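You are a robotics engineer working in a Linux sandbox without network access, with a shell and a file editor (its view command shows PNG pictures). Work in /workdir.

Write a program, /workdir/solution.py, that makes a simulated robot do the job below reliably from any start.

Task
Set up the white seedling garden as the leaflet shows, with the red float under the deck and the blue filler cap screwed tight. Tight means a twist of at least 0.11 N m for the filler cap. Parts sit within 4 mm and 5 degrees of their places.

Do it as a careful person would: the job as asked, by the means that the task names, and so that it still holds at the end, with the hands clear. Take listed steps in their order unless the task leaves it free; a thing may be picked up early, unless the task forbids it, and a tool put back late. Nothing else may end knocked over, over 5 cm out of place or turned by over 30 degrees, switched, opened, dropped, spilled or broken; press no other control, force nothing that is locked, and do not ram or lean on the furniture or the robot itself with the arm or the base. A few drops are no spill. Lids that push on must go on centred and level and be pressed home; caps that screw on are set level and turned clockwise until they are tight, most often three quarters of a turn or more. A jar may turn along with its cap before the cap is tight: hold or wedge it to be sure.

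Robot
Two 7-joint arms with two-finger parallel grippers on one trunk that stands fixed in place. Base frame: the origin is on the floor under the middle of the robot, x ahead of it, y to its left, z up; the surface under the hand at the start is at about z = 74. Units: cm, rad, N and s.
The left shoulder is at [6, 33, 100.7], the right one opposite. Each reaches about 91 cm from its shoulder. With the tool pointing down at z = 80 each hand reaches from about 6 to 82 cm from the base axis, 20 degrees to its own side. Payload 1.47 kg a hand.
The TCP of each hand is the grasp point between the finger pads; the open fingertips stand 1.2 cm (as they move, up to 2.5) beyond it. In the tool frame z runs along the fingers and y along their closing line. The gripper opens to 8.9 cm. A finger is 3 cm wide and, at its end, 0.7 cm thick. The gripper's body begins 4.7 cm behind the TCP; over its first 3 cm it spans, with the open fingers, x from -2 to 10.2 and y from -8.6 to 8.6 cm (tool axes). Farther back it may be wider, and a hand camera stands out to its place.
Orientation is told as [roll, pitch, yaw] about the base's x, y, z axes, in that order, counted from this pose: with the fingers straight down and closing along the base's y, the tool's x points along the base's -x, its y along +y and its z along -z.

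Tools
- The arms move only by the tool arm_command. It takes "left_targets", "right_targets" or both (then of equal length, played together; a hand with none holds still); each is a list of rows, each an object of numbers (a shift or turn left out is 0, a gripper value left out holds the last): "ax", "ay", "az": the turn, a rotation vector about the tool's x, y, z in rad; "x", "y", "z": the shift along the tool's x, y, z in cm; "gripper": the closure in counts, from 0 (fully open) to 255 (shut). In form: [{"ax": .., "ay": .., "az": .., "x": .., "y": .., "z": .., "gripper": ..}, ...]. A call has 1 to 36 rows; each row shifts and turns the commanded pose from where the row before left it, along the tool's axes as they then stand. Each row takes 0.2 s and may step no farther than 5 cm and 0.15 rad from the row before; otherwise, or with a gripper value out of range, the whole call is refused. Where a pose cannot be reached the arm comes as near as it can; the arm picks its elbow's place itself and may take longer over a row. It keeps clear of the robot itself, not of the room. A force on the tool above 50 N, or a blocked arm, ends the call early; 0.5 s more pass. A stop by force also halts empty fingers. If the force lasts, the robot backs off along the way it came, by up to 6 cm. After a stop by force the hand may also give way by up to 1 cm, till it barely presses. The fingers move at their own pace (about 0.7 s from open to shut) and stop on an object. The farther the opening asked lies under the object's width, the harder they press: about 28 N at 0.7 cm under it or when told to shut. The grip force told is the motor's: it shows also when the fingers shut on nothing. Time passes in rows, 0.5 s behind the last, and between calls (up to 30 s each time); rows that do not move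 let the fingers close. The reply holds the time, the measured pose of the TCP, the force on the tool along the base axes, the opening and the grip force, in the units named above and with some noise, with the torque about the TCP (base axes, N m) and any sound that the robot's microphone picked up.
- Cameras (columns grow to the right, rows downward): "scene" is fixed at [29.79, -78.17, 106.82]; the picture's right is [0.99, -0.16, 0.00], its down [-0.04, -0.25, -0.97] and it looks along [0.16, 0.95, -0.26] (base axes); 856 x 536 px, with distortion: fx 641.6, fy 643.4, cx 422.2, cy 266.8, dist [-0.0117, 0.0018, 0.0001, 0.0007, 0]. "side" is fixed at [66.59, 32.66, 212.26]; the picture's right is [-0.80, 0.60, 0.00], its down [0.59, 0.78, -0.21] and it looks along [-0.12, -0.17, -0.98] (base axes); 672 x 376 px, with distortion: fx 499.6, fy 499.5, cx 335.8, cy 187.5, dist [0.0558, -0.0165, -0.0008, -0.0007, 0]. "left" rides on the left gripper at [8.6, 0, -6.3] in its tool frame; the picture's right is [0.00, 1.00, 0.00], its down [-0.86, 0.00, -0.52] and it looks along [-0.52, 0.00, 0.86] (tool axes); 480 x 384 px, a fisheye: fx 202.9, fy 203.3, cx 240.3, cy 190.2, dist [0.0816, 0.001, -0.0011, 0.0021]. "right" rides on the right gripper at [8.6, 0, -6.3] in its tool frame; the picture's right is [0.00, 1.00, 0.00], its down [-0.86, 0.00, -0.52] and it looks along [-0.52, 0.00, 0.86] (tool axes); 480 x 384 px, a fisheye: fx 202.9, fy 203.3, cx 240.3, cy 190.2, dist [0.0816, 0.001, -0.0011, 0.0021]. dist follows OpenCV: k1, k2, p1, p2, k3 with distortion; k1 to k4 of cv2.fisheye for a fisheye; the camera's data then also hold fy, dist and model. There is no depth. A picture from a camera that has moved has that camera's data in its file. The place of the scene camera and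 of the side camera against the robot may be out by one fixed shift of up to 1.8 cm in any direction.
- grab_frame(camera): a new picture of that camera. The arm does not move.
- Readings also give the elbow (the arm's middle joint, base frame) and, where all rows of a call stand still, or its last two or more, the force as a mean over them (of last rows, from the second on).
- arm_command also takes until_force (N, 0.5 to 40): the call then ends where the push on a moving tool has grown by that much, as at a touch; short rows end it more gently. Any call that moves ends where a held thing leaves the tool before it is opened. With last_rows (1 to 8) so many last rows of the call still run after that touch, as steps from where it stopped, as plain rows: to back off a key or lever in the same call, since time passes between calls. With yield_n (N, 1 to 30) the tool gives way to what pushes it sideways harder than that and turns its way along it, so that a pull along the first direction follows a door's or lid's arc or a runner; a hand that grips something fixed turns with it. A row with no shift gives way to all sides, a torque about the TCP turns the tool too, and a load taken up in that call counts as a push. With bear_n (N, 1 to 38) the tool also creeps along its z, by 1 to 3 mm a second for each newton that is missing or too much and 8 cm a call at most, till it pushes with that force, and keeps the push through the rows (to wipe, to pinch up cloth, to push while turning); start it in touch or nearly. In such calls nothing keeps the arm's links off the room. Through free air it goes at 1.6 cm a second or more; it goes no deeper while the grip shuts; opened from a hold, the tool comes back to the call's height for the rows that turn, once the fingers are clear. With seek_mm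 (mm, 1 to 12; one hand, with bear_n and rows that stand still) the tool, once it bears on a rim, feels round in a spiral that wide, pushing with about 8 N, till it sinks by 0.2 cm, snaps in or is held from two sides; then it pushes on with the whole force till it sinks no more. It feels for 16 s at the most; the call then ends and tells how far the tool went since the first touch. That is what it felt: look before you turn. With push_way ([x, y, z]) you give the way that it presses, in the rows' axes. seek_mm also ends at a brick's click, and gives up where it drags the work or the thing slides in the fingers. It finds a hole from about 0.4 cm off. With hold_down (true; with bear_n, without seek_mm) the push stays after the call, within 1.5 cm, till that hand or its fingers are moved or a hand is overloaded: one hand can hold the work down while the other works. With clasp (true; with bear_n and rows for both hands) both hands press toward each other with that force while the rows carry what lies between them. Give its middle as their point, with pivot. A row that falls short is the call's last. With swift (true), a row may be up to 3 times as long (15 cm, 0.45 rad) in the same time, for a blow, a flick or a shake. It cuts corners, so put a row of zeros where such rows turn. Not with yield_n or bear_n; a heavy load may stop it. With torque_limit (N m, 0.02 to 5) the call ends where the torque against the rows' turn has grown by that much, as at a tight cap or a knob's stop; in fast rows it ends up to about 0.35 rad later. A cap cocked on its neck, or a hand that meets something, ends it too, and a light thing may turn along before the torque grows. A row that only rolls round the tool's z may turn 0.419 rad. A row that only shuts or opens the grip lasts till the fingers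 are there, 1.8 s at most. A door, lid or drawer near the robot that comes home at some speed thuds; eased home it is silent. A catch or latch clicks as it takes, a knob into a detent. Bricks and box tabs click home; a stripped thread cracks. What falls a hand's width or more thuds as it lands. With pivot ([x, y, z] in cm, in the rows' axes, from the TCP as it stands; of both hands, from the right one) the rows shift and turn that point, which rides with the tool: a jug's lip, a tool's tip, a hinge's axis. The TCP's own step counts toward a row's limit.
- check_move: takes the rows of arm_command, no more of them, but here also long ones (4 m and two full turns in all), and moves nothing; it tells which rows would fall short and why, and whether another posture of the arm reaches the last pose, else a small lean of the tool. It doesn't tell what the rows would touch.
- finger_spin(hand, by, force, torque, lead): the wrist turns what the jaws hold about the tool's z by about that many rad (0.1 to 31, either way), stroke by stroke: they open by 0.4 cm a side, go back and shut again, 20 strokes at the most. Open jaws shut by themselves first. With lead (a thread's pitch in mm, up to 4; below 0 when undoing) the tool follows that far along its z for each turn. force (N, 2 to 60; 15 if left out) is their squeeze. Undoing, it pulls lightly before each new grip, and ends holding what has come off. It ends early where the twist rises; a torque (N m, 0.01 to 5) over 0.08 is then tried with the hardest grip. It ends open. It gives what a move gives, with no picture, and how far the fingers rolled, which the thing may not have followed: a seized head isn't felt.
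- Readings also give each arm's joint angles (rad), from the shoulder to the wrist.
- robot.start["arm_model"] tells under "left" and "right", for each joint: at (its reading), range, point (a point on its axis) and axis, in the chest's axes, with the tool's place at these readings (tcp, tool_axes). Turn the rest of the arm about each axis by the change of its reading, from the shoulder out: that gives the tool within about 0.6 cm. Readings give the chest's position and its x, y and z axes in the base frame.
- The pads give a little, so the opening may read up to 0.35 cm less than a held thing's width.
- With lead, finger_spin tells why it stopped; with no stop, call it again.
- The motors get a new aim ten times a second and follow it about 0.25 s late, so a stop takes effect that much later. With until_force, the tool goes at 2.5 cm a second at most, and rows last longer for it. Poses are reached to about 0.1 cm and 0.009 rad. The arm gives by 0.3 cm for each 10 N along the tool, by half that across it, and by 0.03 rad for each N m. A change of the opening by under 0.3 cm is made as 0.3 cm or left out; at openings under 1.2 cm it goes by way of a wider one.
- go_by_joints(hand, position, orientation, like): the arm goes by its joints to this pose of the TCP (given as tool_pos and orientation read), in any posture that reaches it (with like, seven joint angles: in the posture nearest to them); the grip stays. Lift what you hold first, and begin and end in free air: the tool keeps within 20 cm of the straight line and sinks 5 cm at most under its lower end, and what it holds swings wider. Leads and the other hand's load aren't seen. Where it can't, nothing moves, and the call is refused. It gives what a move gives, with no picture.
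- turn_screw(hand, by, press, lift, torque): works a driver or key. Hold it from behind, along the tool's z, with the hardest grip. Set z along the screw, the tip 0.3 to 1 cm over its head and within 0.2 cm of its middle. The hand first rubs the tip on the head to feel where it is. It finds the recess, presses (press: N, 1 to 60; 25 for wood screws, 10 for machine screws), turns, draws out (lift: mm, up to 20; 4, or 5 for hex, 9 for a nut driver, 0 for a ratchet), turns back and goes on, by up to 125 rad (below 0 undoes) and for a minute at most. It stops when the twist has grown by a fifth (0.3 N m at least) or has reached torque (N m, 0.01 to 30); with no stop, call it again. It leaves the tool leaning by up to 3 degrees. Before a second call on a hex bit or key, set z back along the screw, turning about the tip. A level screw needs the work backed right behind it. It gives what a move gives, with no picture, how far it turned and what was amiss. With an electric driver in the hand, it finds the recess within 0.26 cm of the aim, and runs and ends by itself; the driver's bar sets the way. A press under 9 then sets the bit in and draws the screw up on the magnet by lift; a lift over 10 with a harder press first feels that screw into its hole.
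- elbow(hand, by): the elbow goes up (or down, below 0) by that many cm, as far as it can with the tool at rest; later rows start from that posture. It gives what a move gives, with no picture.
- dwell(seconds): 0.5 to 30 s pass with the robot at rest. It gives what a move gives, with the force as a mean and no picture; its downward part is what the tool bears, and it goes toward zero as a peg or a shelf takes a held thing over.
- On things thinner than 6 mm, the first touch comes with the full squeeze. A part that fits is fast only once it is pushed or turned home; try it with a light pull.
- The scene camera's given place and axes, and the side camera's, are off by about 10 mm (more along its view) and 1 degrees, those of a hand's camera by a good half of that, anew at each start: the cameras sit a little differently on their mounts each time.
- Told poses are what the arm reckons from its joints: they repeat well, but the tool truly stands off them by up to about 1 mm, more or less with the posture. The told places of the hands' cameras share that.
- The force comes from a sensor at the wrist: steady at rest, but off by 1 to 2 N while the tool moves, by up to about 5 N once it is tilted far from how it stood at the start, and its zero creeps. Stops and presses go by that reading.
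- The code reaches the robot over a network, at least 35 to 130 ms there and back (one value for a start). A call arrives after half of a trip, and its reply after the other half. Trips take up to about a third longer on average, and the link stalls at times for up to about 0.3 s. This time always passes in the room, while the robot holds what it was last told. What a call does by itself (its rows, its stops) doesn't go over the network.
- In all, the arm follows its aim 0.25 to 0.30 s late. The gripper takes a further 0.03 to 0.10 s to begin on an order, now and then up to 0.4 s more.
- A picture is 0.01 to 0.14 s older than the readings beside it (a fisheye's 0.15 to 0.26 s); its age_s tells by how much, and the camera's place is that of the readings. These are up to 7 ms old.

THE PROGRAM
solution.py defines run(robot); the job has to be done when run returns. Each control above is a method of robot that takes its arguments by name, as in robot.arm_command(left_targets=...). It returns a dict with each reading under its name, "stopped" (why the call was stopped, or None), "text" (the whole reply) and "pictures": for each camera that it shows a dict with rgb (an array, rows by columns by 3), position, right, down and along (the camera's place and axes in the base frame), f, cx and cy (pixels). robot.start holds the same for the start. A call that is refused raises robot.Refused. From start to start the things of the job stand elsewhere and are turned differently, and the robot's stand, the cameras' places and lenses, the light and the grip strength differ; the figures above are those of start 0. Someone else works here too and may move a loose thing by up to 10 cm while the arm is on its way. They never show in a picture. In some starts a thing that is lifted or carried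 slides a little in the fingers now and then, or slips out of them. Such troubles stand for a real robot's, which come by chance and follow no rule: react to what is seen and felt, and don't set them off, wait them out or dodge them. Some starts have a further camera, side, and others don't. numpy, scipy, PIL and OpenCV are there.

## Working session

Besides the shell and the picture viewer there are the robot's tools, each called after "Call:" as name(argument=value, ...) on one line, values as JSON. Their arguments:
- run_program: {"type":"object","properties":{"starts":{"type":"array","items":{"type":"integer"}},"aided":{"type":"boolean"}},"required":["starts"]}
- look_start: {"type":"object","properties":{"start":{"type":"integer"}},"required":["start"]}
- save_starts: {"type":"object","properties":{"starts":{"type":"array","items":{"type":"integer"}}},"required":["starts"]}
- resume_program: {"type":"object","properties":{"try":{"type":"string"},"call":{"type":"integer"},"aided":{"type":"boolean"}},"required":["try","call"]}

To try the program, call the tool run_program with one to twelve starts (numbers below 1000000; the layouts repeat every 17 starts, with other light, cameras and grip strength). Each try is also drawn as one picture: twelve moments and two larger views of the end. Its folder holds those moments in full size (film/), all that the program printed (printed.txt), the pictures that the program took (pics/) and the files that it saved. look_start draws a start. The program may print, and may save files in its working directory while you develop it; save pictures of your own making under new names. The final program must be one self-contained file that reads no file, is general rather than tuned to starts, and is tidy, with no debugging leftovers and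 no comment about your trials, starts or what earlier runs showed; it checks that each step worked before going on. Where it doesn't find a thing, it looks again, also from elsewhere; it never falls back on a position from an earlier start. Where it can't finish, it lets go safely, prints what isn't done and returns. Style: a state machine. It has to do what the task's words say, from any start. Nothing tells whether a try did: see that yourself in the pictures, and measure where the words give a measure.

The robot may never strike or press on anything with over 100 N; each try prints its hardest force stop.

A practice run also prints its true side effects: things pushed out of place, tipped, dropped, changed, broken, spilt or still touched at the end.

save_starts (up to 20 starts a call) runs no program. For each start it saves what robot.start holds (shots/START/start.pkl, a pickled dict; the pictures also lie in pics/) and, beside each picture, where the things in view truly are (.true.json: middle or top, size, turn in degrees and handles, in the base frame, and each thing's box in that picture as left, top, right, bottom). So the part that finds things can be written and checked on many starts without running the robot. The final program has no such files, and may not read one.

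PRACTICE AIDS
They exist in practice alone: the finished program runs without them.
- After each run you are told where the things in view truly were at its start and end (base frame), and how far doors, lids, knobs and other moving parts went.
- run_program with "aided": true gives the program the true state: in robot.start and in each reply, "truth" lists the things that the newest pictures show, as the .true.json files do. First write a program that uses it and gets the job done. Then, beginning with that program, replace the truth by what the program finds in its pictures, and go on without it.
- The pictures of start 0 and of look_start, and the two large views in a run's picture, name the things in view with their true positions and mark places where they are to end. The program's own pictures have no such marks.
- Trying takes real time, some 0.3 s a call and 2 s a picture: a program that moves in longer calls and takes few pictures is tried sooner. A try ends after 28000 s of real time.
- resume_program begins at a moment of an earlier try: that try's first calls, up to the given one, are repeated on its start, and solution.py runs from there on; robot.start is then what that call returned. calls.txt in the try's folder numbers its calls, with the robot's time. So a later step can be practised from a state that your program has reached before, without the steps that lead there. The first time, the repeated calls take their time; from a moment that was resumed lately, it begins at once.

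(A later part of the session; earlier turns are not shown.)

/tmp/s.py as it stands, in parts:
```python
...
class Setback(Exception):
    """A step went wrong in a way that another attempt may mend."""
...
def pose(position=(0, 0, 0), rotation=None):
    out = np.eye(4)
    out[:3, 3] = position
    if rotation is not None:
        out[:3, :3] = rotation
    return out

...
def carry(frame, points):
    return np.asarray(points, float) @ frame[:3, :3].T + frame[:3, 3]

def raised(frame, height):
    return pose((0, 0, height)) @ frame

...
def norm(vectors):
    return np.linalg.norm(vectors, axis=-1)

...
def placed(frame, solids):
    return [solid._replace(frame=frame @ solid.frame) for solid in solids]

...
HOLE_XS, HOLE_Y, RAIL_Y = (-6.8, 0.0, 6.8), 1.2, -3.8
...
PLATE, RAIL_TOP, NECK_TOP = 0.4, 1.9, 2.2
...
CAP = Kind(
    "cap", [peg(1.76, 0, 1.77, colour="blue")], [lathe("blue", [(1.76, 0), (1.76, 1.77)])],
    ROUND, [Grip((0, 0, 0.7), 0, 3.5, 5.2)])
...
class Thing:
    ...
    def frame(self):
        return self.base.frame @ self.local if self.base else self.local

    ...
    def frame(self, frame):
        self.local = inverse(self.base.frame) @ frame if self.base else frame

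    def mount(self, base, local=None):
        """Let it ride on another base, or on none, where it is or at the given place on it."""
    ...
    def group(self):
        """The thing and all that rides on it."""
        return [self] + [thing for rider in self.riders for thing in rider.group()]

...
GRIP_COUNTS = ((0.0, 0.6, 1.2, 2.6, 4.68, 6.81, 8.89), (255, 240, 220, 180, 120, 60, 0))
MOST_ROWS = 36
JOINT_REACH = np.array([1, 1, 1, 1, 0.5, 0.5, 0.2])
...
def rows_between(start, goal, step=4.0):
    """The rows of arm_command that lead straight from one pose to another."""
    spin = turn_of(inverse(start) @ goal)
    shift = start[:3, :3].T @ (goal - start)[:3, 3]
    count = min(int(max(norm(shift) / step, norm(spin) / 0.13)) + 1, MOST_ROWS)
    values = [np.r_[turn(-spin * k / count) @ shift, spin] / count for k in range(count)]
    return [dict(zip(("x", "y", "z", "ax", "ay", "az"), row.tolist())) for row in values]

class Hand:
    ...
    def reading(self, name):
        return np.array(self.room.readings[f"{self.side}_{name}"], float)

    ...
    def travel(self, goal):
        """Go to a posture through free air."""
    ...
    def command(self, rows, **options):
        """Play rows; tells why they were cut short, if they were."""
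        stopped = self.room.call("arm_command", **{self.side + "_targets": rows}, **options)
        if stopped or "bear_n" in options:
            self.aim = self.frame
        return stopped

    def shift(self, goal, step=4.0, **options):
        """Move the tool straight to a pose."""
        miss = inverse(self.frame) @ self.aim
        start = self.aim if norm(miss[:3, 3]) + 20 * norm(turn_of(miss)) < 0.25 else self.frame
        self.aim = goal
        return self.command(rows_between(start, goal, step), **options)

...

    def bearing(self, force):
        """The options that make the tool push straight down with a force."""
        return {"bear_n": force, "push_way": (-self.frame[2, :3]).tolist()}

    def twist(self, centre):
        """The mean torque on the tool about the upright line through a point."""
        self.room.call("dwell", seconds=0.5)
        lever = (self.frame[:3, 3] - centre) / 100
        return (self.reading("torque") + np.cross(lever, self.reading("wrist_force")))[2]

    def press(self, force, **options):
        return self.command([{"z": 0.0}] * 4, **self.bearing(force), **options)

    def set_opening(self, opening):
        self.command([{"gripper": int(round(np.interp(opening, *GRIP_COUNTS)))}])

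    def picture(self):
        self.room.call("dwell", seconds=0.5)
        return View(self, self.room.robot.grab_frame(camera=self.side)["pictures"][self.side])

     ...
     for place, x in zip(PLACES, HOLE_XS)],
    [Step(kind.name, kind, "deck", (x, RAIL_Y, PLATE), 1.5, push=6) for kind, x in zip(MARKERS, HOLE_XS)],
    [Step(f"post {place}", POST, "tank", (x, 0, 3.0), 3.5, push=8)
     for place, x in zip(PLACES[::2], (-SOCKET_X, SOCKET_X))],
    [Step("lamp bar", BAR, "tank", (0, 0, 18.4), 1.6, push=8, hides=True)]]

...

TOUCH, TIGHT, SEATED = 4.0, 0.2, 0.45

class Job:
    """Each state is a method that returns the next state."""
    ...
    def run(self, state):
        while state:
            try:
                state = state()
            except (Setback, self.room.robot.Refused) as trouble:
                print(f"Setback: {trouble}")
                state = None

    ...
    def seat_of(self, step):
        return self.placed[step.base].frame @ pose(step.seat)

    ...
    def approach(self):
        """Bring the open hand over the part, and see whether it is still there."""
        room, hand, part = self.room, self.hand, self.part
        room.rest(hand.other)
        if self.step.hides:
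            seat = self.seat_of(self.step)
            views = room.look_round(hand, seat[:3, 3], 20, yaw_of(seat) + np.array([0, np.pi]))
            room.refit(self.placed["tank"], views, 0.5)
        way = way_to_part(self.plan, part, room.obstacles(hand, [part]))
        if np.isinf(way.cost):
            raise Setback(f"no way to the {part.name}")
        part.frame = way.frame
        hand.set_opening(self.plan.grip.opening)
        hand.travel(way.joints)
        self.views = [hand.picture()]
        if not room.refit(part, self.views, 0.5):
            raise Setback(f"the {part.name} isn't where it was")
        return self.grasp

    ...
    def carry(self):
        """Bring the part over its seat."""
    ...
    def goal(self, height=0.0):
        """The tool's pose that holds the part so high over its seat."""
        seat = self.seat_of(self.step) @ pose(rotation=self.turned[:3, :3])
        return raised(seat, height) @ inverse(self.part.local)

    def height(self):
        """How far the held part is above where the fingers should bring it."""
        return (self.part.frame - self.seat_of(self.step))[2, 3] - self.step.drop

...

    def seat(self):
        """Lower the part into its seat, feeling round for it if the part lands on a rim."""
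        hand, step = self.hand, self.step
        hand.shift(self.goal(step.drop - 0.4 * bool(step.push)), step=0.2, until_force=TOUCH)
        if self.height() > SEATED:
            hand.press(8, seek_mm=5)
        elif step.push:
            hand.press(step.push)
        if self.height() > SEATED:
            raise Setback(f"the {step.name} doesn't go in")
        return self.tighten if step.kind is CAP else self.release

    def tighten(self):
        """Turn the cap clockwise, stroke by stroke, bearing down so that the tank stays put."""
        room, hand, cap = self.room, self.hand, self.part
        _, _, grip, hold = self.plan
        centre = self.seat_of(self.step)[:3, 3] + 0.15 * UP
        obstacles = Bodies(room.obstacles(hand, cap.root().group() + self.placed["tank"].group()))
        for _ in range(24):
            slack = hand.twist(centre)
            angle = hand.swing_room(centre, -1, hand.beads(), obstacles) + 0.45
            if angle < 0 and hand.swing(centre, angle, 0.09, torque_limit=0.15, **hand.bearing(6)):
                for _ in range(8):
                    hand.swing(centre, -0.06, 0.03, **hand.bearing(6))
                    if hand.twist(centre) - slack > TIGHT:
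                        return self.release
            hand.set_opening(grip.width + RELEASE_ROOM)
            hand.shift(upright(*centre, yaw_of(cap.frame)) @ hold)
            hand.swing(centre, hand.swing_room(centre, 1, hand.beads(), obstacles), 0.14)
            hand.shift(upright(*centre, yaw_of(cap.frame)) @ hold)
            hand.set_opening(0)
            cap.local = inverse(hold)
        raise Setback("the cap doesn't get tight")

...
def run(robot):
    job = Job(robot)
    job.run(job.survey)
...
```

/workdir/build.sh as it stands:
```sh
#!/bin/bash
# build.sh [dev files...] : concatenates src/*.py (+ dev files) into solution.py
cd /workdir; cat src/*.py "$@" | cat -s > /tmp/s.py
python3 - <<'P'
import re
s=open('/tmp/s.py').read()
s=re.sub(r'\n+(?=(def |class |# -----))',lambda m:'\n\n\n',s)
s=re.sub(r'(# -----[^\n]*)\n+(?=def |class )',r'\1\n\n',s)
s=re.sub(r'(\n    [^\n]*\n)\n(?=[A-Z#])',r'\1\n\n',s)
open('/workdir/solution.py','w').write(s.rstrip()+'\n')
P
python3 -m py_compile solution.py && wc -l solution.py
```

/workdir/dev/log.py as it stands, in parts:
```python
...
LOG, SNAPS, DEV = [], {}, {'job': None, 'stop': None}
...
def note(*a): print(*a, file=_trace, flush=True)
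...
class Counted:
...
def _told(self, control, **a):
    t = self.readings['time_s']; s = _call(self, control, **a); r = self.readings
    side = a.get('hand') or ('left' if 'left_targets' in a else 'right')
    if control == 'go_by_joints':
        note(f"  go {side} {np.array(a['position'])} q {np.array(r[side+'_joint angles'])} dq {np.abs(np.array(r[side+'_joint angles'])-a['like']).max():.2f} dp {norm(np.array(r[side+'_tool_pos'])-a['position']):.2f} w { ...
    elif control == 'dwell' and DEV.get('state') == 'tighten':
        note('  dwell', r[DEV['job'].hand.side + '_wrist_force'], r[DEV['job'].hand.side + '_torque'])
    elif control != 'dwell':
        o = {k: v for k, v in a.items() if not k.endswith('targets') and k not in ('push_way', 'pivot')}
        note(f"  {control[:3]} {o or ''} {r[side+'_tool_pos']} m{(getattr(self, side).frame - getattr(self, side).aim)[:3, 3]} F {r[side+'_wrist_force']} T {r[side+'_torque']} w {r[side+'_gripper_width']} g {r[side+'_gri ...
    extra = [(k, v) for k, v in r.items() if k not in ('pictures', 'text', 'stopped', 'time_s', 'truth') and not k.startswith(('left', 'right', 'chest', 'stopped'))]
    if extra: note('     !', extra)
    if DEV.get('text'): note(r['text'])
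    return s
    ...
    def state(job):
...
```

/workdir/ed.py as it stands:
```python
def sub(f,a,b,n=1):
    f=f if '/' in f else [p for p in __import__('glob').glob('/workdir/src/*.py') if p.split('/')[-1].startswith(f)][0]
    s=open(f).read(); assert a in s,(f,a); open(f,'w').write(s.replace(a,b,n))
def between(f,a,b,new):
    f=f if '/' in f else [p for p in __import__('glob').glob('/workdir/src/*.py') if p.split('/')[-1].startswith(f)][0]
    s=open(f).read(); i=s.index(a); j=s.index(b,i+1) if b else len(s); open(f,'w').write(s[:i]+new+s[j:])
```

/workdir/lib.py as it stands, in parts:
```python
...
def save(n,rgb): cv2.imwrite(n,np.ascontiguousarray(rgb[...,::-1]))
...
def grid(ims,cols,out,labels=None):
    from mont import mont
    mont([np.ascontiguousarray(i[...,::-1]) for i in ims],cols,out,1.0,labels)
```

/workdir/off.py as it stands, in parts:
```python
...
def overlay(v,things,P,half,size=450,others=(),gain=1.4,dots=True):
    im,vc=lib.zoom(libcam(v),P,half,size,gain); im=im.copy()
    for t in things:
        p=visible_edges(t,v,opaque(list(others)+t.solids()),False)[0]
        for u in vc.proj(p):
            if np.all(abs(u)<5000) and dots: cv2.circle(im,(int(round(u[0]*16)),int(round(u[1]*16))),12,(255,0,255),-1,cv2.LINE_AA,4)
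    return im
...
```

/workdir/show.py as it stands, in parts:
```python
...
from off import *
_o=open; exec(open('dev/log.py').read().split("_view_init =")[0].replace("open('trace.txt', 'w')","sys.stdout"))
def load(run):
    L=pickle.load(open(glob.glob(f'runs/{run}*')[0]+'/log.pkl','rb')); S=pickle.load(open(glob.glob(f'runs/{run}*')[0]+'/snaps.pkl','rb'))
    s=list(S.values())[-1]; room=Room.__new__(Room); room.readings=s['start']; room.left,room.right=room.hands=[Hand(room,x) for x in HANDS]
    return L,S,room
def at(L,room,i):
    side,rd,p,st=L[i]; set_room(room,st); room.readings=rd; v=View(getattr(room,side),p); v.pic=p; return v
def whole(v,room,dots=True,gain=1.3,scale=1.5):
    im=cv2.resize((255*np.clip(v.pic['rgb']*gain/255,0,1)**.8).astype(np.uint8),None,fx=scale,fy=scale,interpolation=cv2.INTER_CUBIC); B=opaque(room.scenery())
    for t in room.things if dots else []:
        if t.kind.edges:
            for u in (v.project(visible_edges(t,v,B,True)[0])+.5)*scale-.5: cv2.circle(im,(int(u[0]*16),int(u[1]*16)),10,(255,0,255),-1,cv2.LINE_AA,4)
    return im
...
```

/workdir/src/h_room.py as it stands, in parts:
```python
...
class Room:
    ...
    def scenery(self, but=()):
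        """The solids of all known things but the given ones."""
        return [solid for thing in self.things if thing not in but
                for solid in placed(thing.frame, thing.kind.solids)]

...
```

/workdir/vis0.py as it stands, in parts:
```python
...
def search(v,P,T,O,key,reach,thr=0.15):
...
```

```bash
cd /workdir; grep -B7 -m1 "^X post" runs/019_start60/trace.txt | sed 's/  */ /g; s/\[ /[/g' | cut -c1-170; grep -B7 -m1 "^X lamp" runs/019_start60/trace.txt | sed 's/  */ /g; s/\[ /[/g' | cut -c1-170;  grep -A16 "AIM" runs/019_start60/trace.txt | head -9 | sed 's/  */ /g; s/\[ /[/g' | cut -c1-150; grep -A5 "CHECK" runs/019_start60/trace.txt | grep fit| sed 's/  */ /g; s/\[ /[/g' | cut -c1-150; python3 -c "
from PIL import Image
im=Image.open('runs/019_start60/film.png'); w,h=im.size; im.crop((0,int(h*.6),w,h)).save('v/a.png')"
```

```text
 arm {'until_force': 4.0} [57.29,8.74,97.23] m[-0.02 -0.1 0.03] F [0.2,0.2,-0.4] T [-0.03,0.0,-0.02] w 1.4 g 27.5 el -18.51 1.6s 
 arm [57.29,8.73,97.23] m[-0.02 -0.11 0.03] F [0.1,0.2,0.1] T [-0.02,-0.01,-0.02] w 1.4 g 27.4 el -18.51 0.8s 
 arm {'until_force': 4} [57.39,8.83,93.03] m[0.08 -0.01 0.63] F [1.0,0.5,0.3] T [-0.04,0.1,-0.01] w 1.4 g 27.7 el -18.49 5.6s stopped in row 24d): the force on the tool c
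 arm {'bear_n': 25} [57.66,8.95,92.98] m[0.27 0.12 -0.05] F [0.3,-1.2,21.4] T [-0.2,0.17,-0.01] w 1.4 g 28.3 el -18.6 1.4s 
 arm [57.63,8.89,92.99] m[-0.03 -0.06 -1.19] F [1.2,0.5,7.5] T [-0.06,-0.07,-0.01] w 1.4 g 27.7 el -18.7 1.6s 
 arm [57.21,8.75,96.51] m[-0.1 -0.09 -0.69] F [0.5,-0.3,-0.5] T [0.05,0.05,-0.03] w 1.4 g 27.7 el -18.32 2.5s 
 pic 26
X post (0, 0) touch [0.03 0.03 0.03] hard -0.02 21.4 pull 7.5 inhand [-0. -0.05 1.22]
 arm {'until_force': 4.0} [56.81,-7.44,98.7] m[0.01 -0.02 -0. ] F [-0.1,0.5,-1.2] T [-0.07,-0.02,-0.03] w 4.2 g 28.4 el -26.5 0.9s 
 arm [56.81,-7.43,98.7] m[0.01 -0.01 -0. ] F [0.3,0.3,-1.3] T [-0.05,0.03,-0.03] w 4.2 g 28.0 el -26.5 0.8s 
 arm {'until_force': 4} [56.86,-7.43,96.29] m[0.06 -0.01 0.49] F [0.2,0.2,0.9] T [-0.08,0.03,-0.03] w 4.2 g 28.1 el -26.29 3.8s stopped in row 15d): the force on the tool
 arm {'bear_n': 25} [57.1,-7.29,96.26] m[0.24 0.14 -0.03] F [-3.2,-0.8,22.6] T [-0.22,0.14,-0.18] w 4.2 g 27.9 el -26.29 1.3s 
 arm [56.87,-7.37,96.3] m[-0.23 -0.08 -1.16] F [-0.2,0.0,6.7] T [0.04,0.03,-0.02] w 4.2 g 27.9 el -26.4 1.6s 
 arm [56.74,-7.43,98.08] m[-0.06 -0.01 -0.62] F [-0.1,0.3,-1.7] T [-0.04,-0.04,-0.03] w 4.2 g 27.8 el -26.28 1.6s 
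 pic 42
X lamp bar (0, 0) touch [0.01 0.07 -0.11] hard -0.14 22.6 pull 6.7 inhand [-0. -0. 0.08]
[456] AIM t=657
 pic 2
 fit green marker 0.88 32 d [0.09 0.04 0.13 -0.05 0.25 -0. ] e [0.1 -0.1 -0. ]
 fit tank 0.77 263 d [0.06 -0.02 0. 0. 0. 0.46] e [0.1 -0. 0. ]
 arm {'until_force': 4.0} [53.54,-0.59,87.88] m[-0. -0.02 0.04] F [-0.3,0.4,0.1] T [-0.06,-0.06,-0.02] w 2.4 g 27.5 el -23.4 1.6s 
 pic 3
 fit green marker 0.88 63 d [0. 0.01 0.03 -0.02 -0.05 -0. ] e [-0. -0.1 -0.1]
 fit tank 0.76 489 d [0. -0.01 0. 0. 0. -0.02] e [0.1 -0.1 0. ]
 arm {'until_force': 4.0} [53.55,-0.57,87.9] m[0. 0. 0.03] F [-0.4,0.4,-0.3] T [-0.06,-0.09,-0.02] w 2.4 g 27.9 el -23.41 1.0s 
 fit tank 0.76 260 d [-0.18 0.06 0. 0. 0. 0.91] e [0.1 -0. 0. ]
 fit green marker 0.84 49 d [-0.32 0.4 -0.26 -1.35 -0.46 -0.02] e [-0.1 -0.1 -0.4]
 fit tank 0.70 232 d [0.01 -0. 0. 0. 0. 0. ] e [0.1 -0. 0. ]
 fit purple marker 0.91 44 d [-0.03 -0.09 0.19 0.5 0.04 -0. ] e [0.1 0. -0.1]
 fit tank 0.67 213 d [-0.01 0.03 0. 0. 0. -0.02] e [0. -0. 0.]
 fit yellow marker 0.94 45 d [-0.05 0.01 0.15 0.18 0.07 0.02] e [0. 0. -0.1]
 fit tank 0.69 296 d [-0.05 0.02 0. 0. 0. 0.14] e [0.2 -0. 0. ]
 fit post 0.65 56 d [0.02 0.03 -0.13 -0.43 -0.03 -0.01]
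 fit tank 0.68 336 d [0.01 -0.01 0. 0. 0. -0.04] e [0. 0.1 0. ]
 fit post 0.59 52 d [-0.04 0.04 -0.09 -0.39 0.45 -0. ] e [0.1 0. -0.1]
 fit tank 0.75 260 d [-0.03 -0.03 0. 0. 0. -0.28] e [0.1 0. 0. ]
 fit lamp bar 0.84 141 d [-0. 0. -0.06 -0.01 -0.15 -0.01]
```

View /workdir/v/a.png

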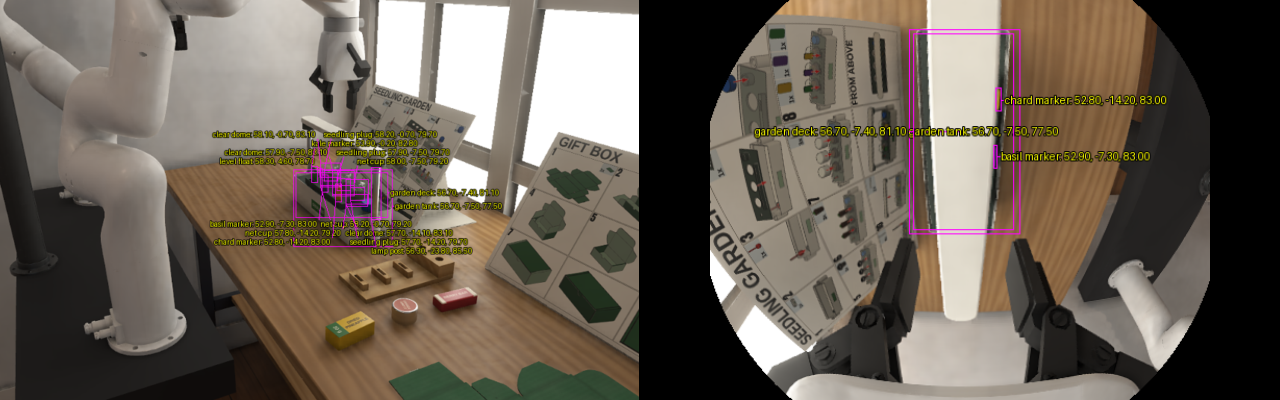

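```bash
cd /workdir
python3 - <<'E'
from ed import *
sub('i','(x, RAIL_Y, PLATE), 1.5, push=6)','(x, RAIL_Y, 0.7), 1.2, push=5)')
sub('i','(0, 0, 18.4), 1.6','(0, 0, 18.3), 1.7')
between('g','    def bearing(self','    def twist(self','''    def bearing(self, force):
        """The options that make the tool push straight down with a force."""
        return {"bear_n": force, "push_way": (-self.frame[2, :3]).tolist()}

''')
between('g','    def press(self','    def set_opening','''    def press(self, force):
        self.command([{"z": 0.0}] * 4, **self.bearing(force))

    def ease(self):
        """Take the strain of a push off the arm, so that it won't sink when the fingers open."""
        self.command(rows_between(self.frame, raised(self.frame, GIVE * self.reading("wrist_force")[2])))
        self.aim = self.frame

''')
sub('g','MOST_ROWS = 36','MOST_ROWS, GIVE = 36, 0.06')
sub('j','''        seat = self.seat_of(self.step) @ pose(rotation=self.turned[:3, :3])''','''        seat = self.seat_of(self.step) @ pose((*FEEL[self.misses], 0), self.turned[:3, :3])''')
between('j','    def seat(self):','    def tighten(self):','''    def seat(self):
        """Lower the part into its seat; if it lands on a rim, aim anew, a little to one side."""
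        hand, step = self.hand, self.step
        hand.shift(self.goal(step.drop - 0.4 * bool(step.push)), step=0.2, until_force=TOUCH)
        if step.push:
            hand.press(step.push)
            hand.ease()
        if self.height() < SEATED:
            return self.tighten if step.kind is CAP else self.release
        hand.shift(self.goal(step.lead + 2.5), step=0.5)
        self.misses += 1
        if self.misses == len(FEEL):
            raise Setback(f"the {step.name} doesn't go in")
        return self.aim

''')
sub('j','TOUCH, TIGHT, SEATED = 4.0, 0.2, 0.45','''TOUCH, TIGHT, SEATED = 4.0, 0.2, 0.4
FEEL = ((0, 0), (0, 0.15), (0, -0.15), (0.15, 0), (-0.15, 0), (0, 0.3), (0, -0.3))''')
sub('j','''        hand.travel(way.joints)
        return self.aim''','''        hand.travel(way.joints)
        self.misses = 0
        return self.aim''')
sub('j','''                    if hand.twist(centre) - slack > TIGHT:
                        return self.release
''','''                    if hand.twist(centre) - slack > TIGHT:
                        hand.ease()
                        return self.release
            hand.ease()
''')
sub('dev/log.py',"""    elif control == 'dwell' and DEV.get('state') == 'tighten':""","""    elif control == 'dwell' and DEV.get('state') == 'tighten' and r[DEV['job'].hand.side + '_torque'][2] > 0.05:""")
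E
cat > dev/skip.py <<'E'
def _run(job, state):
    n = 0
    while state:
        try: state = state()
        except (Setback, job.room.robot.Refused) as t:
            note('SETBACK', t); n += 1; state = job.choose
            if n > 4 or not job.step or job.step.name in ('float', 'deck'): print('stop', job.step and job.step.name, str(t)[:60]); return
            print(job.step.name, str(t)[:70]); DEV['state'] = 'skip'
            if job.plan:
                h = job.hand; h.picture(); h.set_opening(6.5)
                if h.riders: job.part.mount(None)
                h.shift(raised(h.frame, 5)); h.picture()
            job.placed[job.step.name] = job.part
            if job.part in job.room.things: job.part.mount(None); job.part.frame = pose((0, 0, 0))
Job.run = _run
E
./build.sh dev/log.py dev/skip.py
```

```text
1642 solution.py
```

Call:
run_program(starts=[63,64,65,66,67,68,69,70], aided=true)

```text
start 63: the program ran to its end; ended at 861 s after 620 calls; force stops 0; side effects: none; picture: runs/020_start63/film.png
truly, at the start (base frame, cm): garden tank middle [70.8, -5.8, 77.5], turned -91.0 degrees; level float middle [45.0, -33.5, 78.1], turned -44.0 degrees; garden deck middle [47.2, -5.0, 75.1], turned -89.0 degrees; net cup middle [51.3, 21.4, 76.5], turned -20.0 degrees; seedling plug middle [53.7, 39.5, 76.6], turned 63.0 degrees; clear dome middle [56.0, 31.7, 76.3], turned 50.0 degrees; kale marker middle [57.5, -32.8, 77.5], turned -80.0 degrees; net cup middle [88.9, 27.5, 76.5], turned -84.0 degrees; seedling plug middle [82.2, 21.0, 76.6], turned -158.0 degrees; clear dome middle [62.9, 42.1, 76.3], turned -177.0 degrees; basil marker middle [62.4, -31.9, 77.5], turned -80.0 degrees; net cup middle [69.2, 18.6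, 76.5], turned 145.0 degrees; seedling plug middle [66.6, 28.4, 76.6], turned 19.0 degrees; clear dome middle [71.0, 40.8, 76.3], turned -152.0 degrees; chard marker middle [52.6, -33.7, 77.5], turned -80.0 degrees; lamp post middle [68.4, -28.1, 83.5], turned -80.0 degrees
truly, at the end (base frame, cm): garden tank middle [70.9, -5.8, 77.5], turned -91.0 degrees; level float middle [72.3, 6.3, 78.7], turned 162.0 degrees; garden deck middle [70.9, -5.8, 81.1], turned -91.0 degrees; net cup middle [72.1, -5.8, 79.2], turned 12.0 degrees; seedling plug middle [71.9, -12.8, 79.7], turned -82.0 degrees; clear dome middle [72.3, 1.1, 83.1], turned 20.0 degrees; kale marker middle [67.3, 1.0, 83.0], turned -91.0 degrees; net cup middle [72.0, -12.7, 79.2], turned -124.0 degrees; seedling plug middle [72.4, 0.9, 79.7], turned -161.0 degrees; clear dome middle [71.9, -12.7, 83.1], turned 14.0 degrees; basil marker middle [67.2, -5.8, 83.0], turned -91.0 degrees; net cup middle [72.3, 1.0, 79.2], turned 138.0 degrees; seedling plug middle [72.0, -5.7, 79.7], turned -31.0 degrees; clear dome middle [72.1, -5.8, 83.1], turned 148.0 degrees; chard marker middle [67.1, -12.5, 83.0], turned -91.0 degrees; lamp post middle [70.6, -22.1, 85.5], turned -75.0 degrees
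lamp bar the lamp bar isn't in the hand

start 64: the program ran to its end; ended at 838 s after 610 calls; force stops 0; side effects: none; picture: runs/020_start64/film.png
truly, at the start (base frame, cm): garden tank middle [72.6, 2.5, 77.5], turned -85.0 degrees; level float middle [53.5, -24.4, 78.1], turned -87.0 degrees; garden deck middle [48.3, 3.7, 75.1], turned -88.0 degrees; net cup middle [47.2, 26.6, 76.5], turned -141.0 degrees; seedling plug middle [66.0, 41.0, 76.6], turned 90.0 degrees; clear dome middle [73.6, 41.1, 76.3], turned 150.0 degrees; kale marker middle [63.7, -23.1, 77.5], turned -93.0 degrees; net cup middle [46.6, 40.2, 76.5], turned 103.0 degrees; seedling plug middle [72.4, 33.2, 76.6], turned 74.0 degrees; clear dome middle [61.9, 32.3, 76.3], turned 98.0 degrees; basil marker middle [68.7, -23.4, 77.5], turned -93.0 degrees; net cup middle [71.1, 55.3, 76.5], turned 172.0 degrees; seedling plug middle [44.4, 49.4, 76.6], turned -149.0 degrees; clear dome middle [81.6, 42.7, 76.3], turned 95.0 degrees; chard marker middle [58.7, -22.8, 77.5], turned -93.0 degrees; lamp post middle [75.4, -21.1, 83.5], turned -93.0 degrees
truly, at the end (base frame, cm): garden tank middle [72.6, 2.5, 77.5], turned -85.0 degrees; level float middle [72.8, 14.7, 78.7], turned -142.0 degrees; garden deck middle [72.7, 2.5, 81.1], turned -85.0 degrees; net cup middle [73.3, 9.3, 79.2], turned -123.0 degrees; seedling plug middle [73.8, 2.5, 79.7], turned 67.0 degrees; clear dome middle [73.9, 2.6, 83.1], turned 95.0 degrees; kale marker middle [68.4, 9.0, 83.0], turned -85.0 degrees; net cup middle [73.8, 2.6, 79.2], turned 85.0 degrees; seedling plug middle [73.3, 9.4, 79.7], turned 49.0 degrees; clear dome middle [67.7, 26.5, 76.3], turned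 90.0 degrees; basil marker middle [68.9, 2.2, 83.0], turned 95.0 degrees; net cup middle [74.4, -4.2, 79.2], turned 39.0 degrees; seedling plug middle [74.4, -4.2, 79.7], turned 82.0 degrees; clear dome middle [74.4, -4.3, 83.1], turned 54.0 degrees; chard marker middle [69.5, -4.6, 83.0], turned -85.0 degrees; lamp post middle [75.3, -21.1, 83.5], turned -93.0 degrees
dome at the float's end the fingers didn't close on the dome
post at the cap's end the hand met something on its way to the post
Traceback (most recent call last):
  File "solution.py", line 1621, in run
    job.run(getattr(job, name))
    ~~~~~~~^^^^^^^^^^^^^^^^^^^^
  File "solution.py", line 1631, in _run
    try: state = state()
                 ~~~~~^^
  File "solution.py", line 1605, in state
    return inner(job)
  File "solution.py", line 1352, in approach
    room.refit(self.placed["tank"], views, 0.5)
    ~~~~~~~~~~^^^^^^^^^^^^^^^^^^^^^^^^^^^^^^^^^
  File "solution.py", line 1093, in refit
    found = self.measure(root, views, standing(doubt), pivot=pose(root.frame[:3, 3]))
  File "solution.py", line 1083, in measure
    match = fit(thing, views, self.scenery(thing.group()), spread, **options)
  File "solution.py", line 1570, in fit
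    m = _fit(thing, views, others, spread, pivot, alone)
  File "solution.py", line 681, in fit
    frame, hand = thing.frame, views[0].hand
                               ~~~~~^^^
IndexError: list index out of range

start 65: the program ran to its end; ended at 145 s after 97 calls; force stops 0; side effects: garden deck is still touched; picture: runs/020_start65/film.png
truly, at the start (base frame, cm): garden tank middle [67.0, -8.3, 77.5], turned -96.0 degrees; level float middle [49.6, -39.1, 78.1], turned -54.0 degrees; garden deck middle [43.4, -3.2, 75.1], turned -87.0 degrees; net cup middle [42.4, 19.5, 76.5], turned 170.0 degrees; seedling plug middle [88.9, 15.9, 76.6], turned -39.0 degrees; clear dome middle [50.6, 37.8, 76.3], turned -143.0 degrees; kale marker middle [59.8, -36.3, 77.5], turned -95.0 degrees; net cup middle [55.6, 27.1, 76.5], turned 86.0 degrees; seedling plug middle [47.0, 28.2, 76.6], turned 122.0 degrees; clear dome middle [60.5, 37.7, 76.3], turned 93.0 degrees; basil marker middle [64.7, -36.7, 77.5], turned -95.0 degrees; net cup middle [76.1, 15.9, 76.5], turned -85.0 degrees; seedling plug middle [55.4, 17.2, 76.6], turned -25.0 degrees; clear dome middle [79.9, 29.5, 76.3], turned 152.0 degrees; chard marker middle [54.8, -35.9, 77.5], turned -95.0 degrees; lamp post middle [71.5, -34.5, 83.5], turned -95.0 degrees
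truly, at the end (base frame, cm): garden tank middle [67.0, -8.3, 77.5], turned -96.0 degrees; level float middle [69.3, 3.8, 78.7], turned -89.0 degrees; garden deck middle [66.9, -8.3, 86.3], turned -95.0 degrees; net cup middle [42.4, 19.5, 76.5], turned 170.0 degrees; seedling plug middle [88.9, 15.9, 76.6], turned -39.0 degrees; clear dome middle [50.6, 37.8, 76.3], turned -143.0 degrees; kale marker middle [59.8, -36.3, 77.5], turned -95.0 degrees; net cup middle [55.6, 27.1, 76.5], turned 86.0 degrees; seedling plug middle [47.0, 28.2, 76.6], turned 122.0 degrees; clear dome middle [60.5, 37.7, 76.3], turned 93.0 degrees; basil marker middle [64.7, -36.7, 77.5], turned -95.0 degrees; net cup middle [76.1, 15.9, 76.5], turned -85.0 degrees; seedling plug middle [55.4, 17.2, 76.6], turned -25.0 degrees; clear dome middle [79.9, 29.5, 76.3], turned 152.0 degrees; chard marker middle [54.8, -35.9, 77.5], turned -95.0 degrees; lamp post middle [71.5, -34.5, 83.5], turned -95.0 degrees
stop deck the deck isn't in the hand

start 66: the program ran to its end; ended at 1055 s after 749 calls; force stops 0; side effects: garden post0 is still touched; picture: runs/020_start66/film.png
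truly, at the start (base frame, cm): garden tank middle [68.0, -7.9, 77.5], turned -87.0 degrees; level float middle [81.9, -31.0, 78.1], turned 82.0 degrees; garden deck middle [43.3, -13.3, 75.1], turned -90.0 degrees; net cup middle [69.4, 16.4, 76.5], turned 159.0 degrees; seedling plug middle [62.7, 34.3, 76.6], turned 91.0 degrees; clear dome middle [47.7, 23.4, 76.3], turned -73.0 degrees; kale marker middle [57.2, -32.5, 77.5], turned -90.0 degrees; net cup middle [57.6, 22.9, 76.5], turned -21.0 degrees; seedling plug middle [45.5, 35.1, 76.6], turned 1.0 degrees; clear dome middle [69.1, 27.4, 76.3], turned -146.0 degrees; basil marker middle [62.2, -32.5, 77.5], turned -90.0 degrees; net cup middle [39.8, 26.1, 76.5], turned 99.0 degrees; seedling plug middle [82.6, 36.1, 76.6], turned 90.0 degrees; clear dome middle [43.3, 44.5, 76.3], turned -72.0 degrees; chard marker middle [52.2, -32.5, 77.5], turned -90.0 degrees; lamp post middle [68.8, -29.7, 83.5], turned -90.0 degrees
truly, at the end (base frame, cm): garden tank middle [67.9, -7.9, 77.5], turned -88.0 degrees; level float middle [68.6, 4.4, 78.7], turned 83.0 degrees; garden deck middle [67.9, -7.9, 81.1], turned -88.0 degrees; net cup middle [68.7, -1.1, 79.2], turned 128.0 degrees; seedling plug middle [68.8, -1.2, 79.7], turned 70.0 degrees; clear dome middle [68.5, -8.6, 83.4], turned 153.0 degrees; kale marker middle [63.9, -1.3, 83.0], turned -88.0 degrees; net cup middle [69.1, -7.8, 79.2], turned -58.0 degrees; seedling plug middle [69.4, -14.7, 79.7], turned -145.0 degrees; clear dome middle [68.7, -1.1, 83.1], turned -172.0 degrees; basil marker middle [64.0, -8.1, 83.0], turned -88.0 degrees; net cup middle [69.4, -14.6, 79.2], turned -51.0 degrees; seedling plug middle [69.0, -7.8, 79.7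], turned 47.0 degrees; clear dome middle [68.6, -15.0, 83.4], turned 132.0 degrees; chard marker middle [64.3, -15.5, 83.3], turned -88.0 degrees; lamp post middle [68.7, -29.7, 83.5], turned -90.0 degrees
plug at the float's end the plug isn't in the hand
dome at the cap's end the dome at the cap's end doesn't go in
dome in the middle the dome in the middle doesn't go in
yellow marker the yellow marker doesn't go in
stop post at the cap's end the hand met something on its way to the post

start 67: the program ran to its end; ended at 841 s after 620 calls; force stops 0; side effects: none; picture: runs/020_start67/film.png
truly, at the start (base frame, cm): garden tank middle [62.6, -12.4, 77.5], turned -96.0 degrees; level float middle [43.3, -28.2, 78.1], turned 149.0 degrees; garden deck middle [38.5, -8.7, 75.1], turned -88.0 degrees; net cup middle [40.7, 17.4, 76.5], turned -168.0 degrees; seedling plug middle [34.2, 29.5, 76.6], turned 6.0 degrees; clear dome middle [42.0, 28.7, 76.3], turned 117.0 degrees; kale marker middle [53.4, -37.8, 77.5], turned -97.0 degrees; net cup middle [42.8, 37.6, 76.5], turned -105.0 degrees; seedling plug middle [73.3, 35.2, 76.6], turned 114.0 degrees; clear dome middle [68.6, 23.5, 76.3], turned 68.0 degrees; basil marker middle [58.4, -38.4, 77.5], turned -97.0 degrees; net cup middle [57.8, 26.1, 76.5], turned -43.0 degrees; seedling plug middle [60.7, 17.0, 76.6], turned -172.0 degrees; clear dome middle [53.1, 12.6, 76.3], turned -7.0 degrees; chard marker middle [48.5, -37.2, 77.5], turned -97.0 degrees; lamp post middle [65.3, -36.6, 83.5], turned -97.0 degrees
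truly, at the end (base frame, cm): garden tank middle [62.6, -12.4, 77.5], turned -96.0 degrees; level float middle [65.1, -0.4, 78.7], turned 113.0 degrees; garden deck middle [62.6, -12.4, 81.1], turned -96.0 degrees; net cup middle [46.5, 14.0, 76.5], turned -168.0 degrees; seedling plug middle [63.3, -19.4, 79.7], turned -125.0 degrees; clear dome middle [63.2, -19.4, 83.1], turned -39.0 degrees; kale marker middle [59.6, -5.2, 83.0], turned 84.0 degrees; net cup middle [63.2, -19.3, 79.2], turned 53.0 degrees; seedling plug middle [63.8, -12.6, 79.7], turned 47.0 degrees; clear dome middle [63.7, -12.5, 83.1], turned 16.0 degrees; basil marker middle [58.8, -12.1, 83.0], turned -96.0 degrees; net cup middle [63.7, -12.6, 79.2], turned -170.0 degrees; seedling plug middle [64.7, -5.7, 77.2], turned 160.0 degrees; clear dome middle [64.5, -5.7, 82.8], turned -28.0 degrees; chard marker middle [58.2, -18.8, 83.0], turned -96.0 degrees; lamp post middle [60.9, -28.5, 85.5], turned -96.0 degrees
filler cap the filler cap doesn't go in
net cup at the float's end the hand met something on its way to the net cup

start 68: the program ran to its end; ended at 865 s after 638 calls; force stops 0; side effects: none; picture: runs/020_start68/film.png
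truly, at the start (base frame, cm): garden tank middle [57.1, -2.5, 77.5], turned 82.0 degrees; level float middle [35.6, -22.7, 78.1], turned -84.0 degrees; garden deck middle [33.3, -1.2, 75.1], turned -85.0 degrees; net cup middle [55.5, 36.4, 76.5], turned -81.0 degrees; seedling plug middle [31.8, 20.7, 76.6], turned -78.0 degrees; clear dome middle [39.5, 22.6, 76.3], turned 67.0 degrees; kale marker middle [47.9, -28.1, 77.5], turned -93.0 degrees; net cup middle [49.4, 26.0, 76.5], turned 179.0 degrees; seedling plug middle [61.9, 40.8, 76.6], turned 84.0 degrees; clear dome middle [62.8, 34.4, 76.3], turned 96.0 degrees; basil marker middle [52.9, -28.3, 77.5], turned -93.0 degrees; net cup middle [57.2, 26.1, 76.5], turned -52.0 degrees; seedling plug middle [71.7, 27.9, 76.6], turned 22.0 degrees; clear dome middle [59.0, 48.4, 76.3], turned 87.0 degrees; chard marker middle [42.9, -27.9, 77.5], turned -93.0 degrees; lamp post middle [59.6, -26.0, 83.5], turned -93.0 degrees
truly, at the end (base frame, cm): garden tank middle [57.1, -2.4, 77.5], turned 82.0 degrees; level float middle [54.2, -14.3, 78.7], turned -138.0 degrees; garden deck middle [57.0, -2.4, 81.1], turned 82.0 degrees; net cup middle [54.9, -8.9, 79.2], turned -175.0 degrees; seedling plug middle [56.6, 4.6, 79.7], turned -80.0 degrees; clear dome middle [56.7, 4.7, 83.1], turned 29.0 degrees; kale marker middle [59.8, -9.6, 83.0], turned -98.0 degrees; net cup middle [55.7, -2.2, 79.2], turned 145.0 degrees; seedling plug middle [54.9, -9.0, 79.7], turned 37.0 degrees; clear dome middle [55.8, -2.3, 83.1], turned 26.0 degrees; basil marker middle [60.8, -2.9, 83.0], turned -98.0 degrees; net cup middle [56.7, 4.6, 79.2], turned -62.0 degrees; seedling plug middle [55.8, -2.2, 79.7], turned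 -16.0 degrees; clear dome middle [54.8, -8.9, 83.1], turned 19.0 degrees; chard marker middle [61.7, 3.8, 83.0], turned -98.0 degrees; lamp post middle [54.8, -18.6, 85.5], turned -84.0 degrees

start 69: the program ran to its end; ended at 873 s after 633 calls; force stops 0; side effects: none; picture: runs/020_start69/film.png
truly, at the start (base frame, cm): garden tank middle [63.3, -11.5, 77.5], turned -89.0 degrees; level float middle [38.7, -28.8, 78.1], turned 73.0 degrees; garden deck middle [39.5, -10.0, 75.1], turned -90.0 degrees; net cup middle [37.3, 21.5, 76.5], turned -102.0 degrees; seedling plug middle [38.4, 12.4, 76.6], turned 114.0 degrees; clear dome middle [38.7, 37.7, 76.3], turned -8.0 degrees; kale marker middle [52.6, -38.5, 77.5], turned -86.0 degrees; net cup middle [57.5, 26.4, 76.5], turned -126.0 degrees; seedling plug middle [32.2, 9.4, 76.6], turned -176.0 degrees; clear dome middle [45.9, 27.5, 76.3], turned 3.0 degrees; basil marker middle [57.6, -38.2, 77.5], turned -86.0 degrees; net cup middle [60.2, 13.4, 76.5], turned -74.0 degrees; seedling plug middle [68.3, 40.6, 76.6], turned 67.0 degrees; clear dome middle [51.6, 15.1, 76.3], turned 12.0 degrees; chard marker middle [47.7, -38.8, 77.5], turned -86.0 degrees; lamp post middle [64.1, -35.1, 83.5], turned -86.0 degrees
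truly, at the end (base frame, cm): garden tank middle [63.4, -11.5, 77.5], turned -88.0 degrees; level float middle [64.2, 0.7, 78.7], turned 44.0 degrees; garden deck middle [63.4, -11.5, 81.1], turned -88.0 degrees; net cup middle [64.8, -18.3, 79.2], turned 122.0 degrees; seedling plug middle [64.2, -4.6, 79.7], turned -113.0 degrees; clear dome middle [64.7, -18.2, 83.1], turned -159.0 degrees; kale marker middle [52.6, -38.5, 77.5], turned -87.0 degrees; net cup middle [64.5, -11.4, 79.2], turned -159.0 degrees; seedling plug middle [64.4, -11.4, 79.7], turned 132.0 degrees; clear dome middle [64.5, -11.4, 83.1], turned -130.0 degrees; basil marker middle [59.6, -11.6, 83.0], turned -88.0 degrees; net cup middle [64.3, -4.6, 79.2], turned -89.0 degrees; seedling plug middle [64.8, -18.3, 79.7], turned -73.0 degrees; clear dome middle [64.3, -4.5, 83.1], turned -1.0 degrees; chard marker middle [59.9, -18.4, 83.0], turned -88.0 degrees; lamp post middle [65.1, -30.2, 74.7], turned -75.0 degrees
green marker the green marker isn't in the hand

start 70: the program ran to its end; ended at 914 s after 659 calls; force stops 0; side effects: none; picture: runs/020_start70/film.png
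truly, at the start (base frame, cm): garden tank middle [68.7, -10.6, 77.5], turned -93.0 degrees; level float middle [50.0, -27.3, 78.1], turned 56.0 degrees; garden deck middle [45.8, -7.7, 75.1], turned -89.0 degrees; net cup middle [78.5, 36.0, 76.5], turned 84.0 degrees; seedling plug middle [44.4, 29.1, 76.6], turned -170.0 degrees; clear dome middle [63.4, 19.8, 76.3], turned 75.0 degrees; kale marker middle [52.6, -35.9, 77.5], turned -91.0 degrees; net cup middle [41.3, 37.8, 76.5], turned 55.0 degrees; seedling plug middle [70.3, 16.9, 76.6], turned 82.0 degrees; clear dome middle [80.4, 13.5, 76.3], turned 56.0 degrees; basil marker middle [57.6, -35.9, 77.5], turned -91.0 degrees; net cup middle [49.1, 15.6, 76.5], turned -176.0 degrees; seedling plug middle [56.1, 26.5, 76.6], turned 116.0 degrees; clear dome middle [55.3, 38.6, 76.3], turned 85.0 degrees; chard marker middle [47.6, -35.8, 77.5], turned -91.0 degrees; lamp post middle [64.2, -33.3, 83.5], turned -91.0 degrees
truly, at the end (base frame, cm): garden tank middle [68.7, -10.6, 77.5], turned -93.0 degrees; level float middle [70.5, 1.5, 78.7], turned 8.0 degrees; garden deck middle [68.8, -10.6, 81.1], turned -93.0 degrees; net cup middle [70.0, -10.5, 79.2], turned 13.0 degrees; seedling plug middle [69.7, -17.4, 79.7], turned 65.0 degrees; clear dome middle [70.0, -10.5, 83.1], turned 13.0 degrees; kale marker middle [65.3, -3.5, 83.0], turned -93.0 degrees; net cup middle [69.6, -17.4, 79.2], turned -115.0 degrees; seedling plug middle [70.2, -3.9, 79.7], turned 67.0 degrees; clear dome middle [70.3, -3.9, 83.1], turned 23.0 degrees; basil marker middle [65.0, -10.4, 83.0], turned -93.0 degrees; net cup middle [70.3, -3.8, 79.2], turned 161.0 degrees; seedling plug middle [70.0, -10.5, 79.7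], turned 50.0 degrees; clear dome middle [69.6, -17.5, 83.1], turned -39.0 degrees; chard marker middle [64.7, -17.1, 83.0], turned -93.0 degrees; lamp post middle [67.8, -26.8, 85.5], turned -81.0 degrees
net cup in the middle the net cup in the middle doesn't go in
```

```bash
cd /workdir
cat > sum.py <<'E'
#!/usr/bin/env python3
"""sum.py RUN [start..] : events per start"""
import sys,glob,re
for d in sorted(glob.glob(f'/workdir/runs/{sys.argv[1]}_*'),key=lambda d:int(d.split('start')[1])):
    if sys.argv[2:] and d.split('start')[1] not in sys.argv[2:]: continue
    print('==',d.split('/')[-1]); step=''; state=''; pic=''; seats=0; call=''
    for l in open(d+'/trace.txt'):
        l=re.sub(r' +',' ',l.strip()).replace('[ ','[').replace(' ]',']')
        m=re.match(r'\[(\d+)\] (\w+) t=\d+ ?(.*)',l)
        if m:
            call,state=m[1],m[2]
            if state=='APPROACH':
                if seats>1: print(f'  {step}: {seats} tries')
                step=re.sub(r" at the| in the|'s end| cost \S+|\[.*\] ",'',m[3]); seats=0
            seats+=state=='SEAT'
        elif l.startswith('pic'): pic=l[4:]
        elif l.startswith(('SLID','SETBACK','!','Setback','DOUBT')): print(f'  {call} {state[:4]} p{pic} {step}: {l[:110]}')
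        elif l.startswith('fit') and ' e [' in l and state!='CHECK':
            e=[float(x) for x in l.split(' e [')[1][:-1].split()]; sh=float(re.search(r' (\d\.\d\d) \d+ d',l)[1])
            if max(map(abs,e))>0.35 and seats==0: print(f'  {call} {state[:4]} p{pic} {step}: {l[:110]}')
    if seats>1: print(f'  {step}: {seats} tries')
E
chmod +x sum.py; ./sum.py 020 | cut -c1-175
```

```text
== 020_start63
  225 AIM p40 net cup middle left tilt 0.30: SLID [-0.17 0.02 0.31 -0.01 -4.7 -0.] e [-0.3 0.1 -0.4]
  225 AIM p41 net cup middle left tilt 0.30: fit net cup 0.75 65 d [-0.03 0.02 0.01 -0.01 0.01 -0.] e [-0.2 0.1 -0.4]
  305 AIM p55 plug middle left tilt 0.30: SLID [-1.28 -0.01 1.46 0.04 2.62 0.01] e [-0.5 0.3 -1.8]
  305 AIM p56 plug middle left tilt 0.30: fit plug 0.80 65 d [0.01 -0. -0. 0.05 -0.13 0.01] e [-0.5 0.3 -1.7]
  330 AIM p60 plug float left tilt 0.30: SLID [-1.04 -0.03 0.16 0.05 7.65 0.01] e [-0.2 0.1 -0.4]
  358 AIM p65 dome cap left tilt 0.45: fit dome 0.56 47 d [0.06 -0.02 0.17 0.01 0.78 0.] e [0.2 -0.1 0.5]
  dome middle left tilt 0.30: 3 tries
  612 AIM p111 lamp bar right tilt 0.30: SETBACK the lamp bar isn't in the hand
== 020_start64
  97 AIM p25 deck left tilt 0.00: SLID [-0.1 0. 0.21 0.29 3.07 -0.27] e [-0. -0. 0.1]
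  dome middle left tilt 0.30: 5 tries
  470 GRAS p82 dome float left tilt 0.15: SETBACK the fingers didn't close on the dome
  597 APPR p105 post cap right tilt 0.15: fit post 0.65 59 d [0.01 0. 0. 0. 0. -0.] e [0.1 1.4 -0.]
  601 GRAS p105 post cap right tilt 0.15: SETBACK the hand met something on its way to the post
== 020_start65
  95 AIM p25 deck right tilt 0.00: fit deck 0.38 73 d [-0.02 0.05 0.1 -0.16 1.53 0.05] e [0. 0.1 0.4]
  95 AIM p25 deck right tilt 0.00: SETBACK the deck isn't in the hand
== 020_start66
  308 AIM p55 plug middle left tilt 0.30: SLID [-0.79 0.02 0.44 -0.03 3.54 -0.01] e [-0.3 0.2 -0.6]
  308 AIM p56 plug middle left tilt 0.30: fit plug 0.87 68 d [-0.01 0. 0.01 0.03 0.15 0.01] e [-0.3 0.2 -0.6]
  334 AIM p60 plug float left tilt 0.15: SETBACK the plug isn't in the hand
  334 AIM p61 plug float left tilt 0.15: ! [('heard', 'thud')]
  426 SEAT p78 dome cap left tilt 0.45: SETBACK the dome at the cap's end doesn't go in
  dome cap left tilt 0.45: 7 tries
  518 SEAT p96 dome middle left tilt 0.30: SETBACK the dome in the middle doesn't go in
  dome middle left tilt 0.30: 7 tries
  dome float left tilt 0.15: 2 tries
  701 SEAT p131 yellow marker right tilt 0.00: SETBACK the yellow marker doesn't go in
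  yellow marker right tilt 0.00: 7 tries
  743 APPR p139 post cap right tilt 0.00: fit post 0.63 57 d [-0.03 0. 0. 0. 0. -0.] e [-1.1 1.3 -0.]
  747 GRAS p139 post cap right tilt 0.00: SETBACK the hand met something on its way to the post
== 020_start67
  188 SEAT p43 filler cap right tilt 0.00: SETBACK the filler cap doesn't go in
  filler cap right tilt 0.00: 7 tries
  258 GRAS p56 net cup float left tilt 0.15: SETBACK the hand met something on its way to the net cup
  dome cap left tilt 0.30: 2 tries
== 020_start68
  341 AIM p60 plug cap left tilt 0.00: SLID [-0.8 -0.01 1.06 -0. 1.67 0.] e [-0.6 -0.3 -0.9]
  341 AIM p61 plug cap left tilt 0.00: fit plug 0.85 68 d [0. 0.01 0. -0.04 -0. -0.] e [-0.7 -0.3 -1.]
  dome float left tilt 0.00: 3 tries
== 020_start69
  filler cap right tilt 0.00: 4 tries
  481 AIM p86 green marker right tilt 0.00: SETBACK the green marker isn't in the hand
  587 AIM p106 post cap right tilt 0.00: SLID [-1.58 -0.03 0.87 0.15 -10.72 0.04] e [-2.7 -0.1 -0.8]
  587 AIM p107 post cap right tilt 0.00: fit post 0.73 116 d [-0.01 -0.01 -0.04 -0. 1.39 0.] e [-2.3 -0.1 -1.2]
  620 AIM p113 lamp bar right tilt 0.00: SLID [-0.01 -0.08 0.26 0.06 -1.18 0.06]
== 020_start70
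  232 AIM p41 net cup middle left tilt 0.30: SLID [0.03 -0.04 0.42 0.02 -10.92 0.] e [-0.4 0.3 -0.4]
  286 SEAT p53 net cup middle left tilt 0.30: SETBACK the net cup in the middle doesn't go in
  net cup middle left tilt 0.30: 7 tries
  613 AIM p114 post cap right tilt 0.00: fit tank 0.65 503 d [0.04 -0.04 0. 0. 0. -0.11] e [0.4 0.1 0.]
```

```bash
cd /workdir; cat > t9.py <<'E'
"""t9.py half run_start:pic:name[:n] ... zoomed overlays from several runs (name '-' = whole picture; half may be given per item as :hN)"""
from show import *
ims=[]; C={}; labels=[]
for a in sys.argv[2:]:
    run,i,name,*o=a.split(':'); run=run.replace('_','_start'); half=next((float(x[1:]) for x in o if x[0]=='h'),float(sys.argv[1]))
    if run not in C: C[run]=load(run)
    L,S,room=C[run]; v=at(L,room,int(i)); labels.append(a[4:])
    if name=='-': ims.append(cv2.resize(whole(v,room,'n' not in o)[:,72:648],(400,400),interpolation=cv2.INTER_AREA)); continue
    t=min([t for t in room.things if t.name.startswith(name)],key=lambda t:norm(t.frame[:3,3]-v.hand.frame[:3,3])); P=carry(t.frame,np.vstack([e.points for e in t.kind.edges]).mean(0))
    ims.append(overlay(v,[t],P,half,400,room.scenery(t.group()),1.2,'n' not in o))
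lib.grid(ims,min(4,len(ims)),'v/a.png',labels)
E
python3 t9.py 4.5 020_63:55:plug 020_66:55:plug 020_68:60:plug 020_66:60:plug 020_63:40:net 020_70:41:net 020_69:86:green 020_69:106:post:h11 020_64:25:- 020_65:25:- 020_63:111:- 020_64:82:dome
```

```text
(no output)
```

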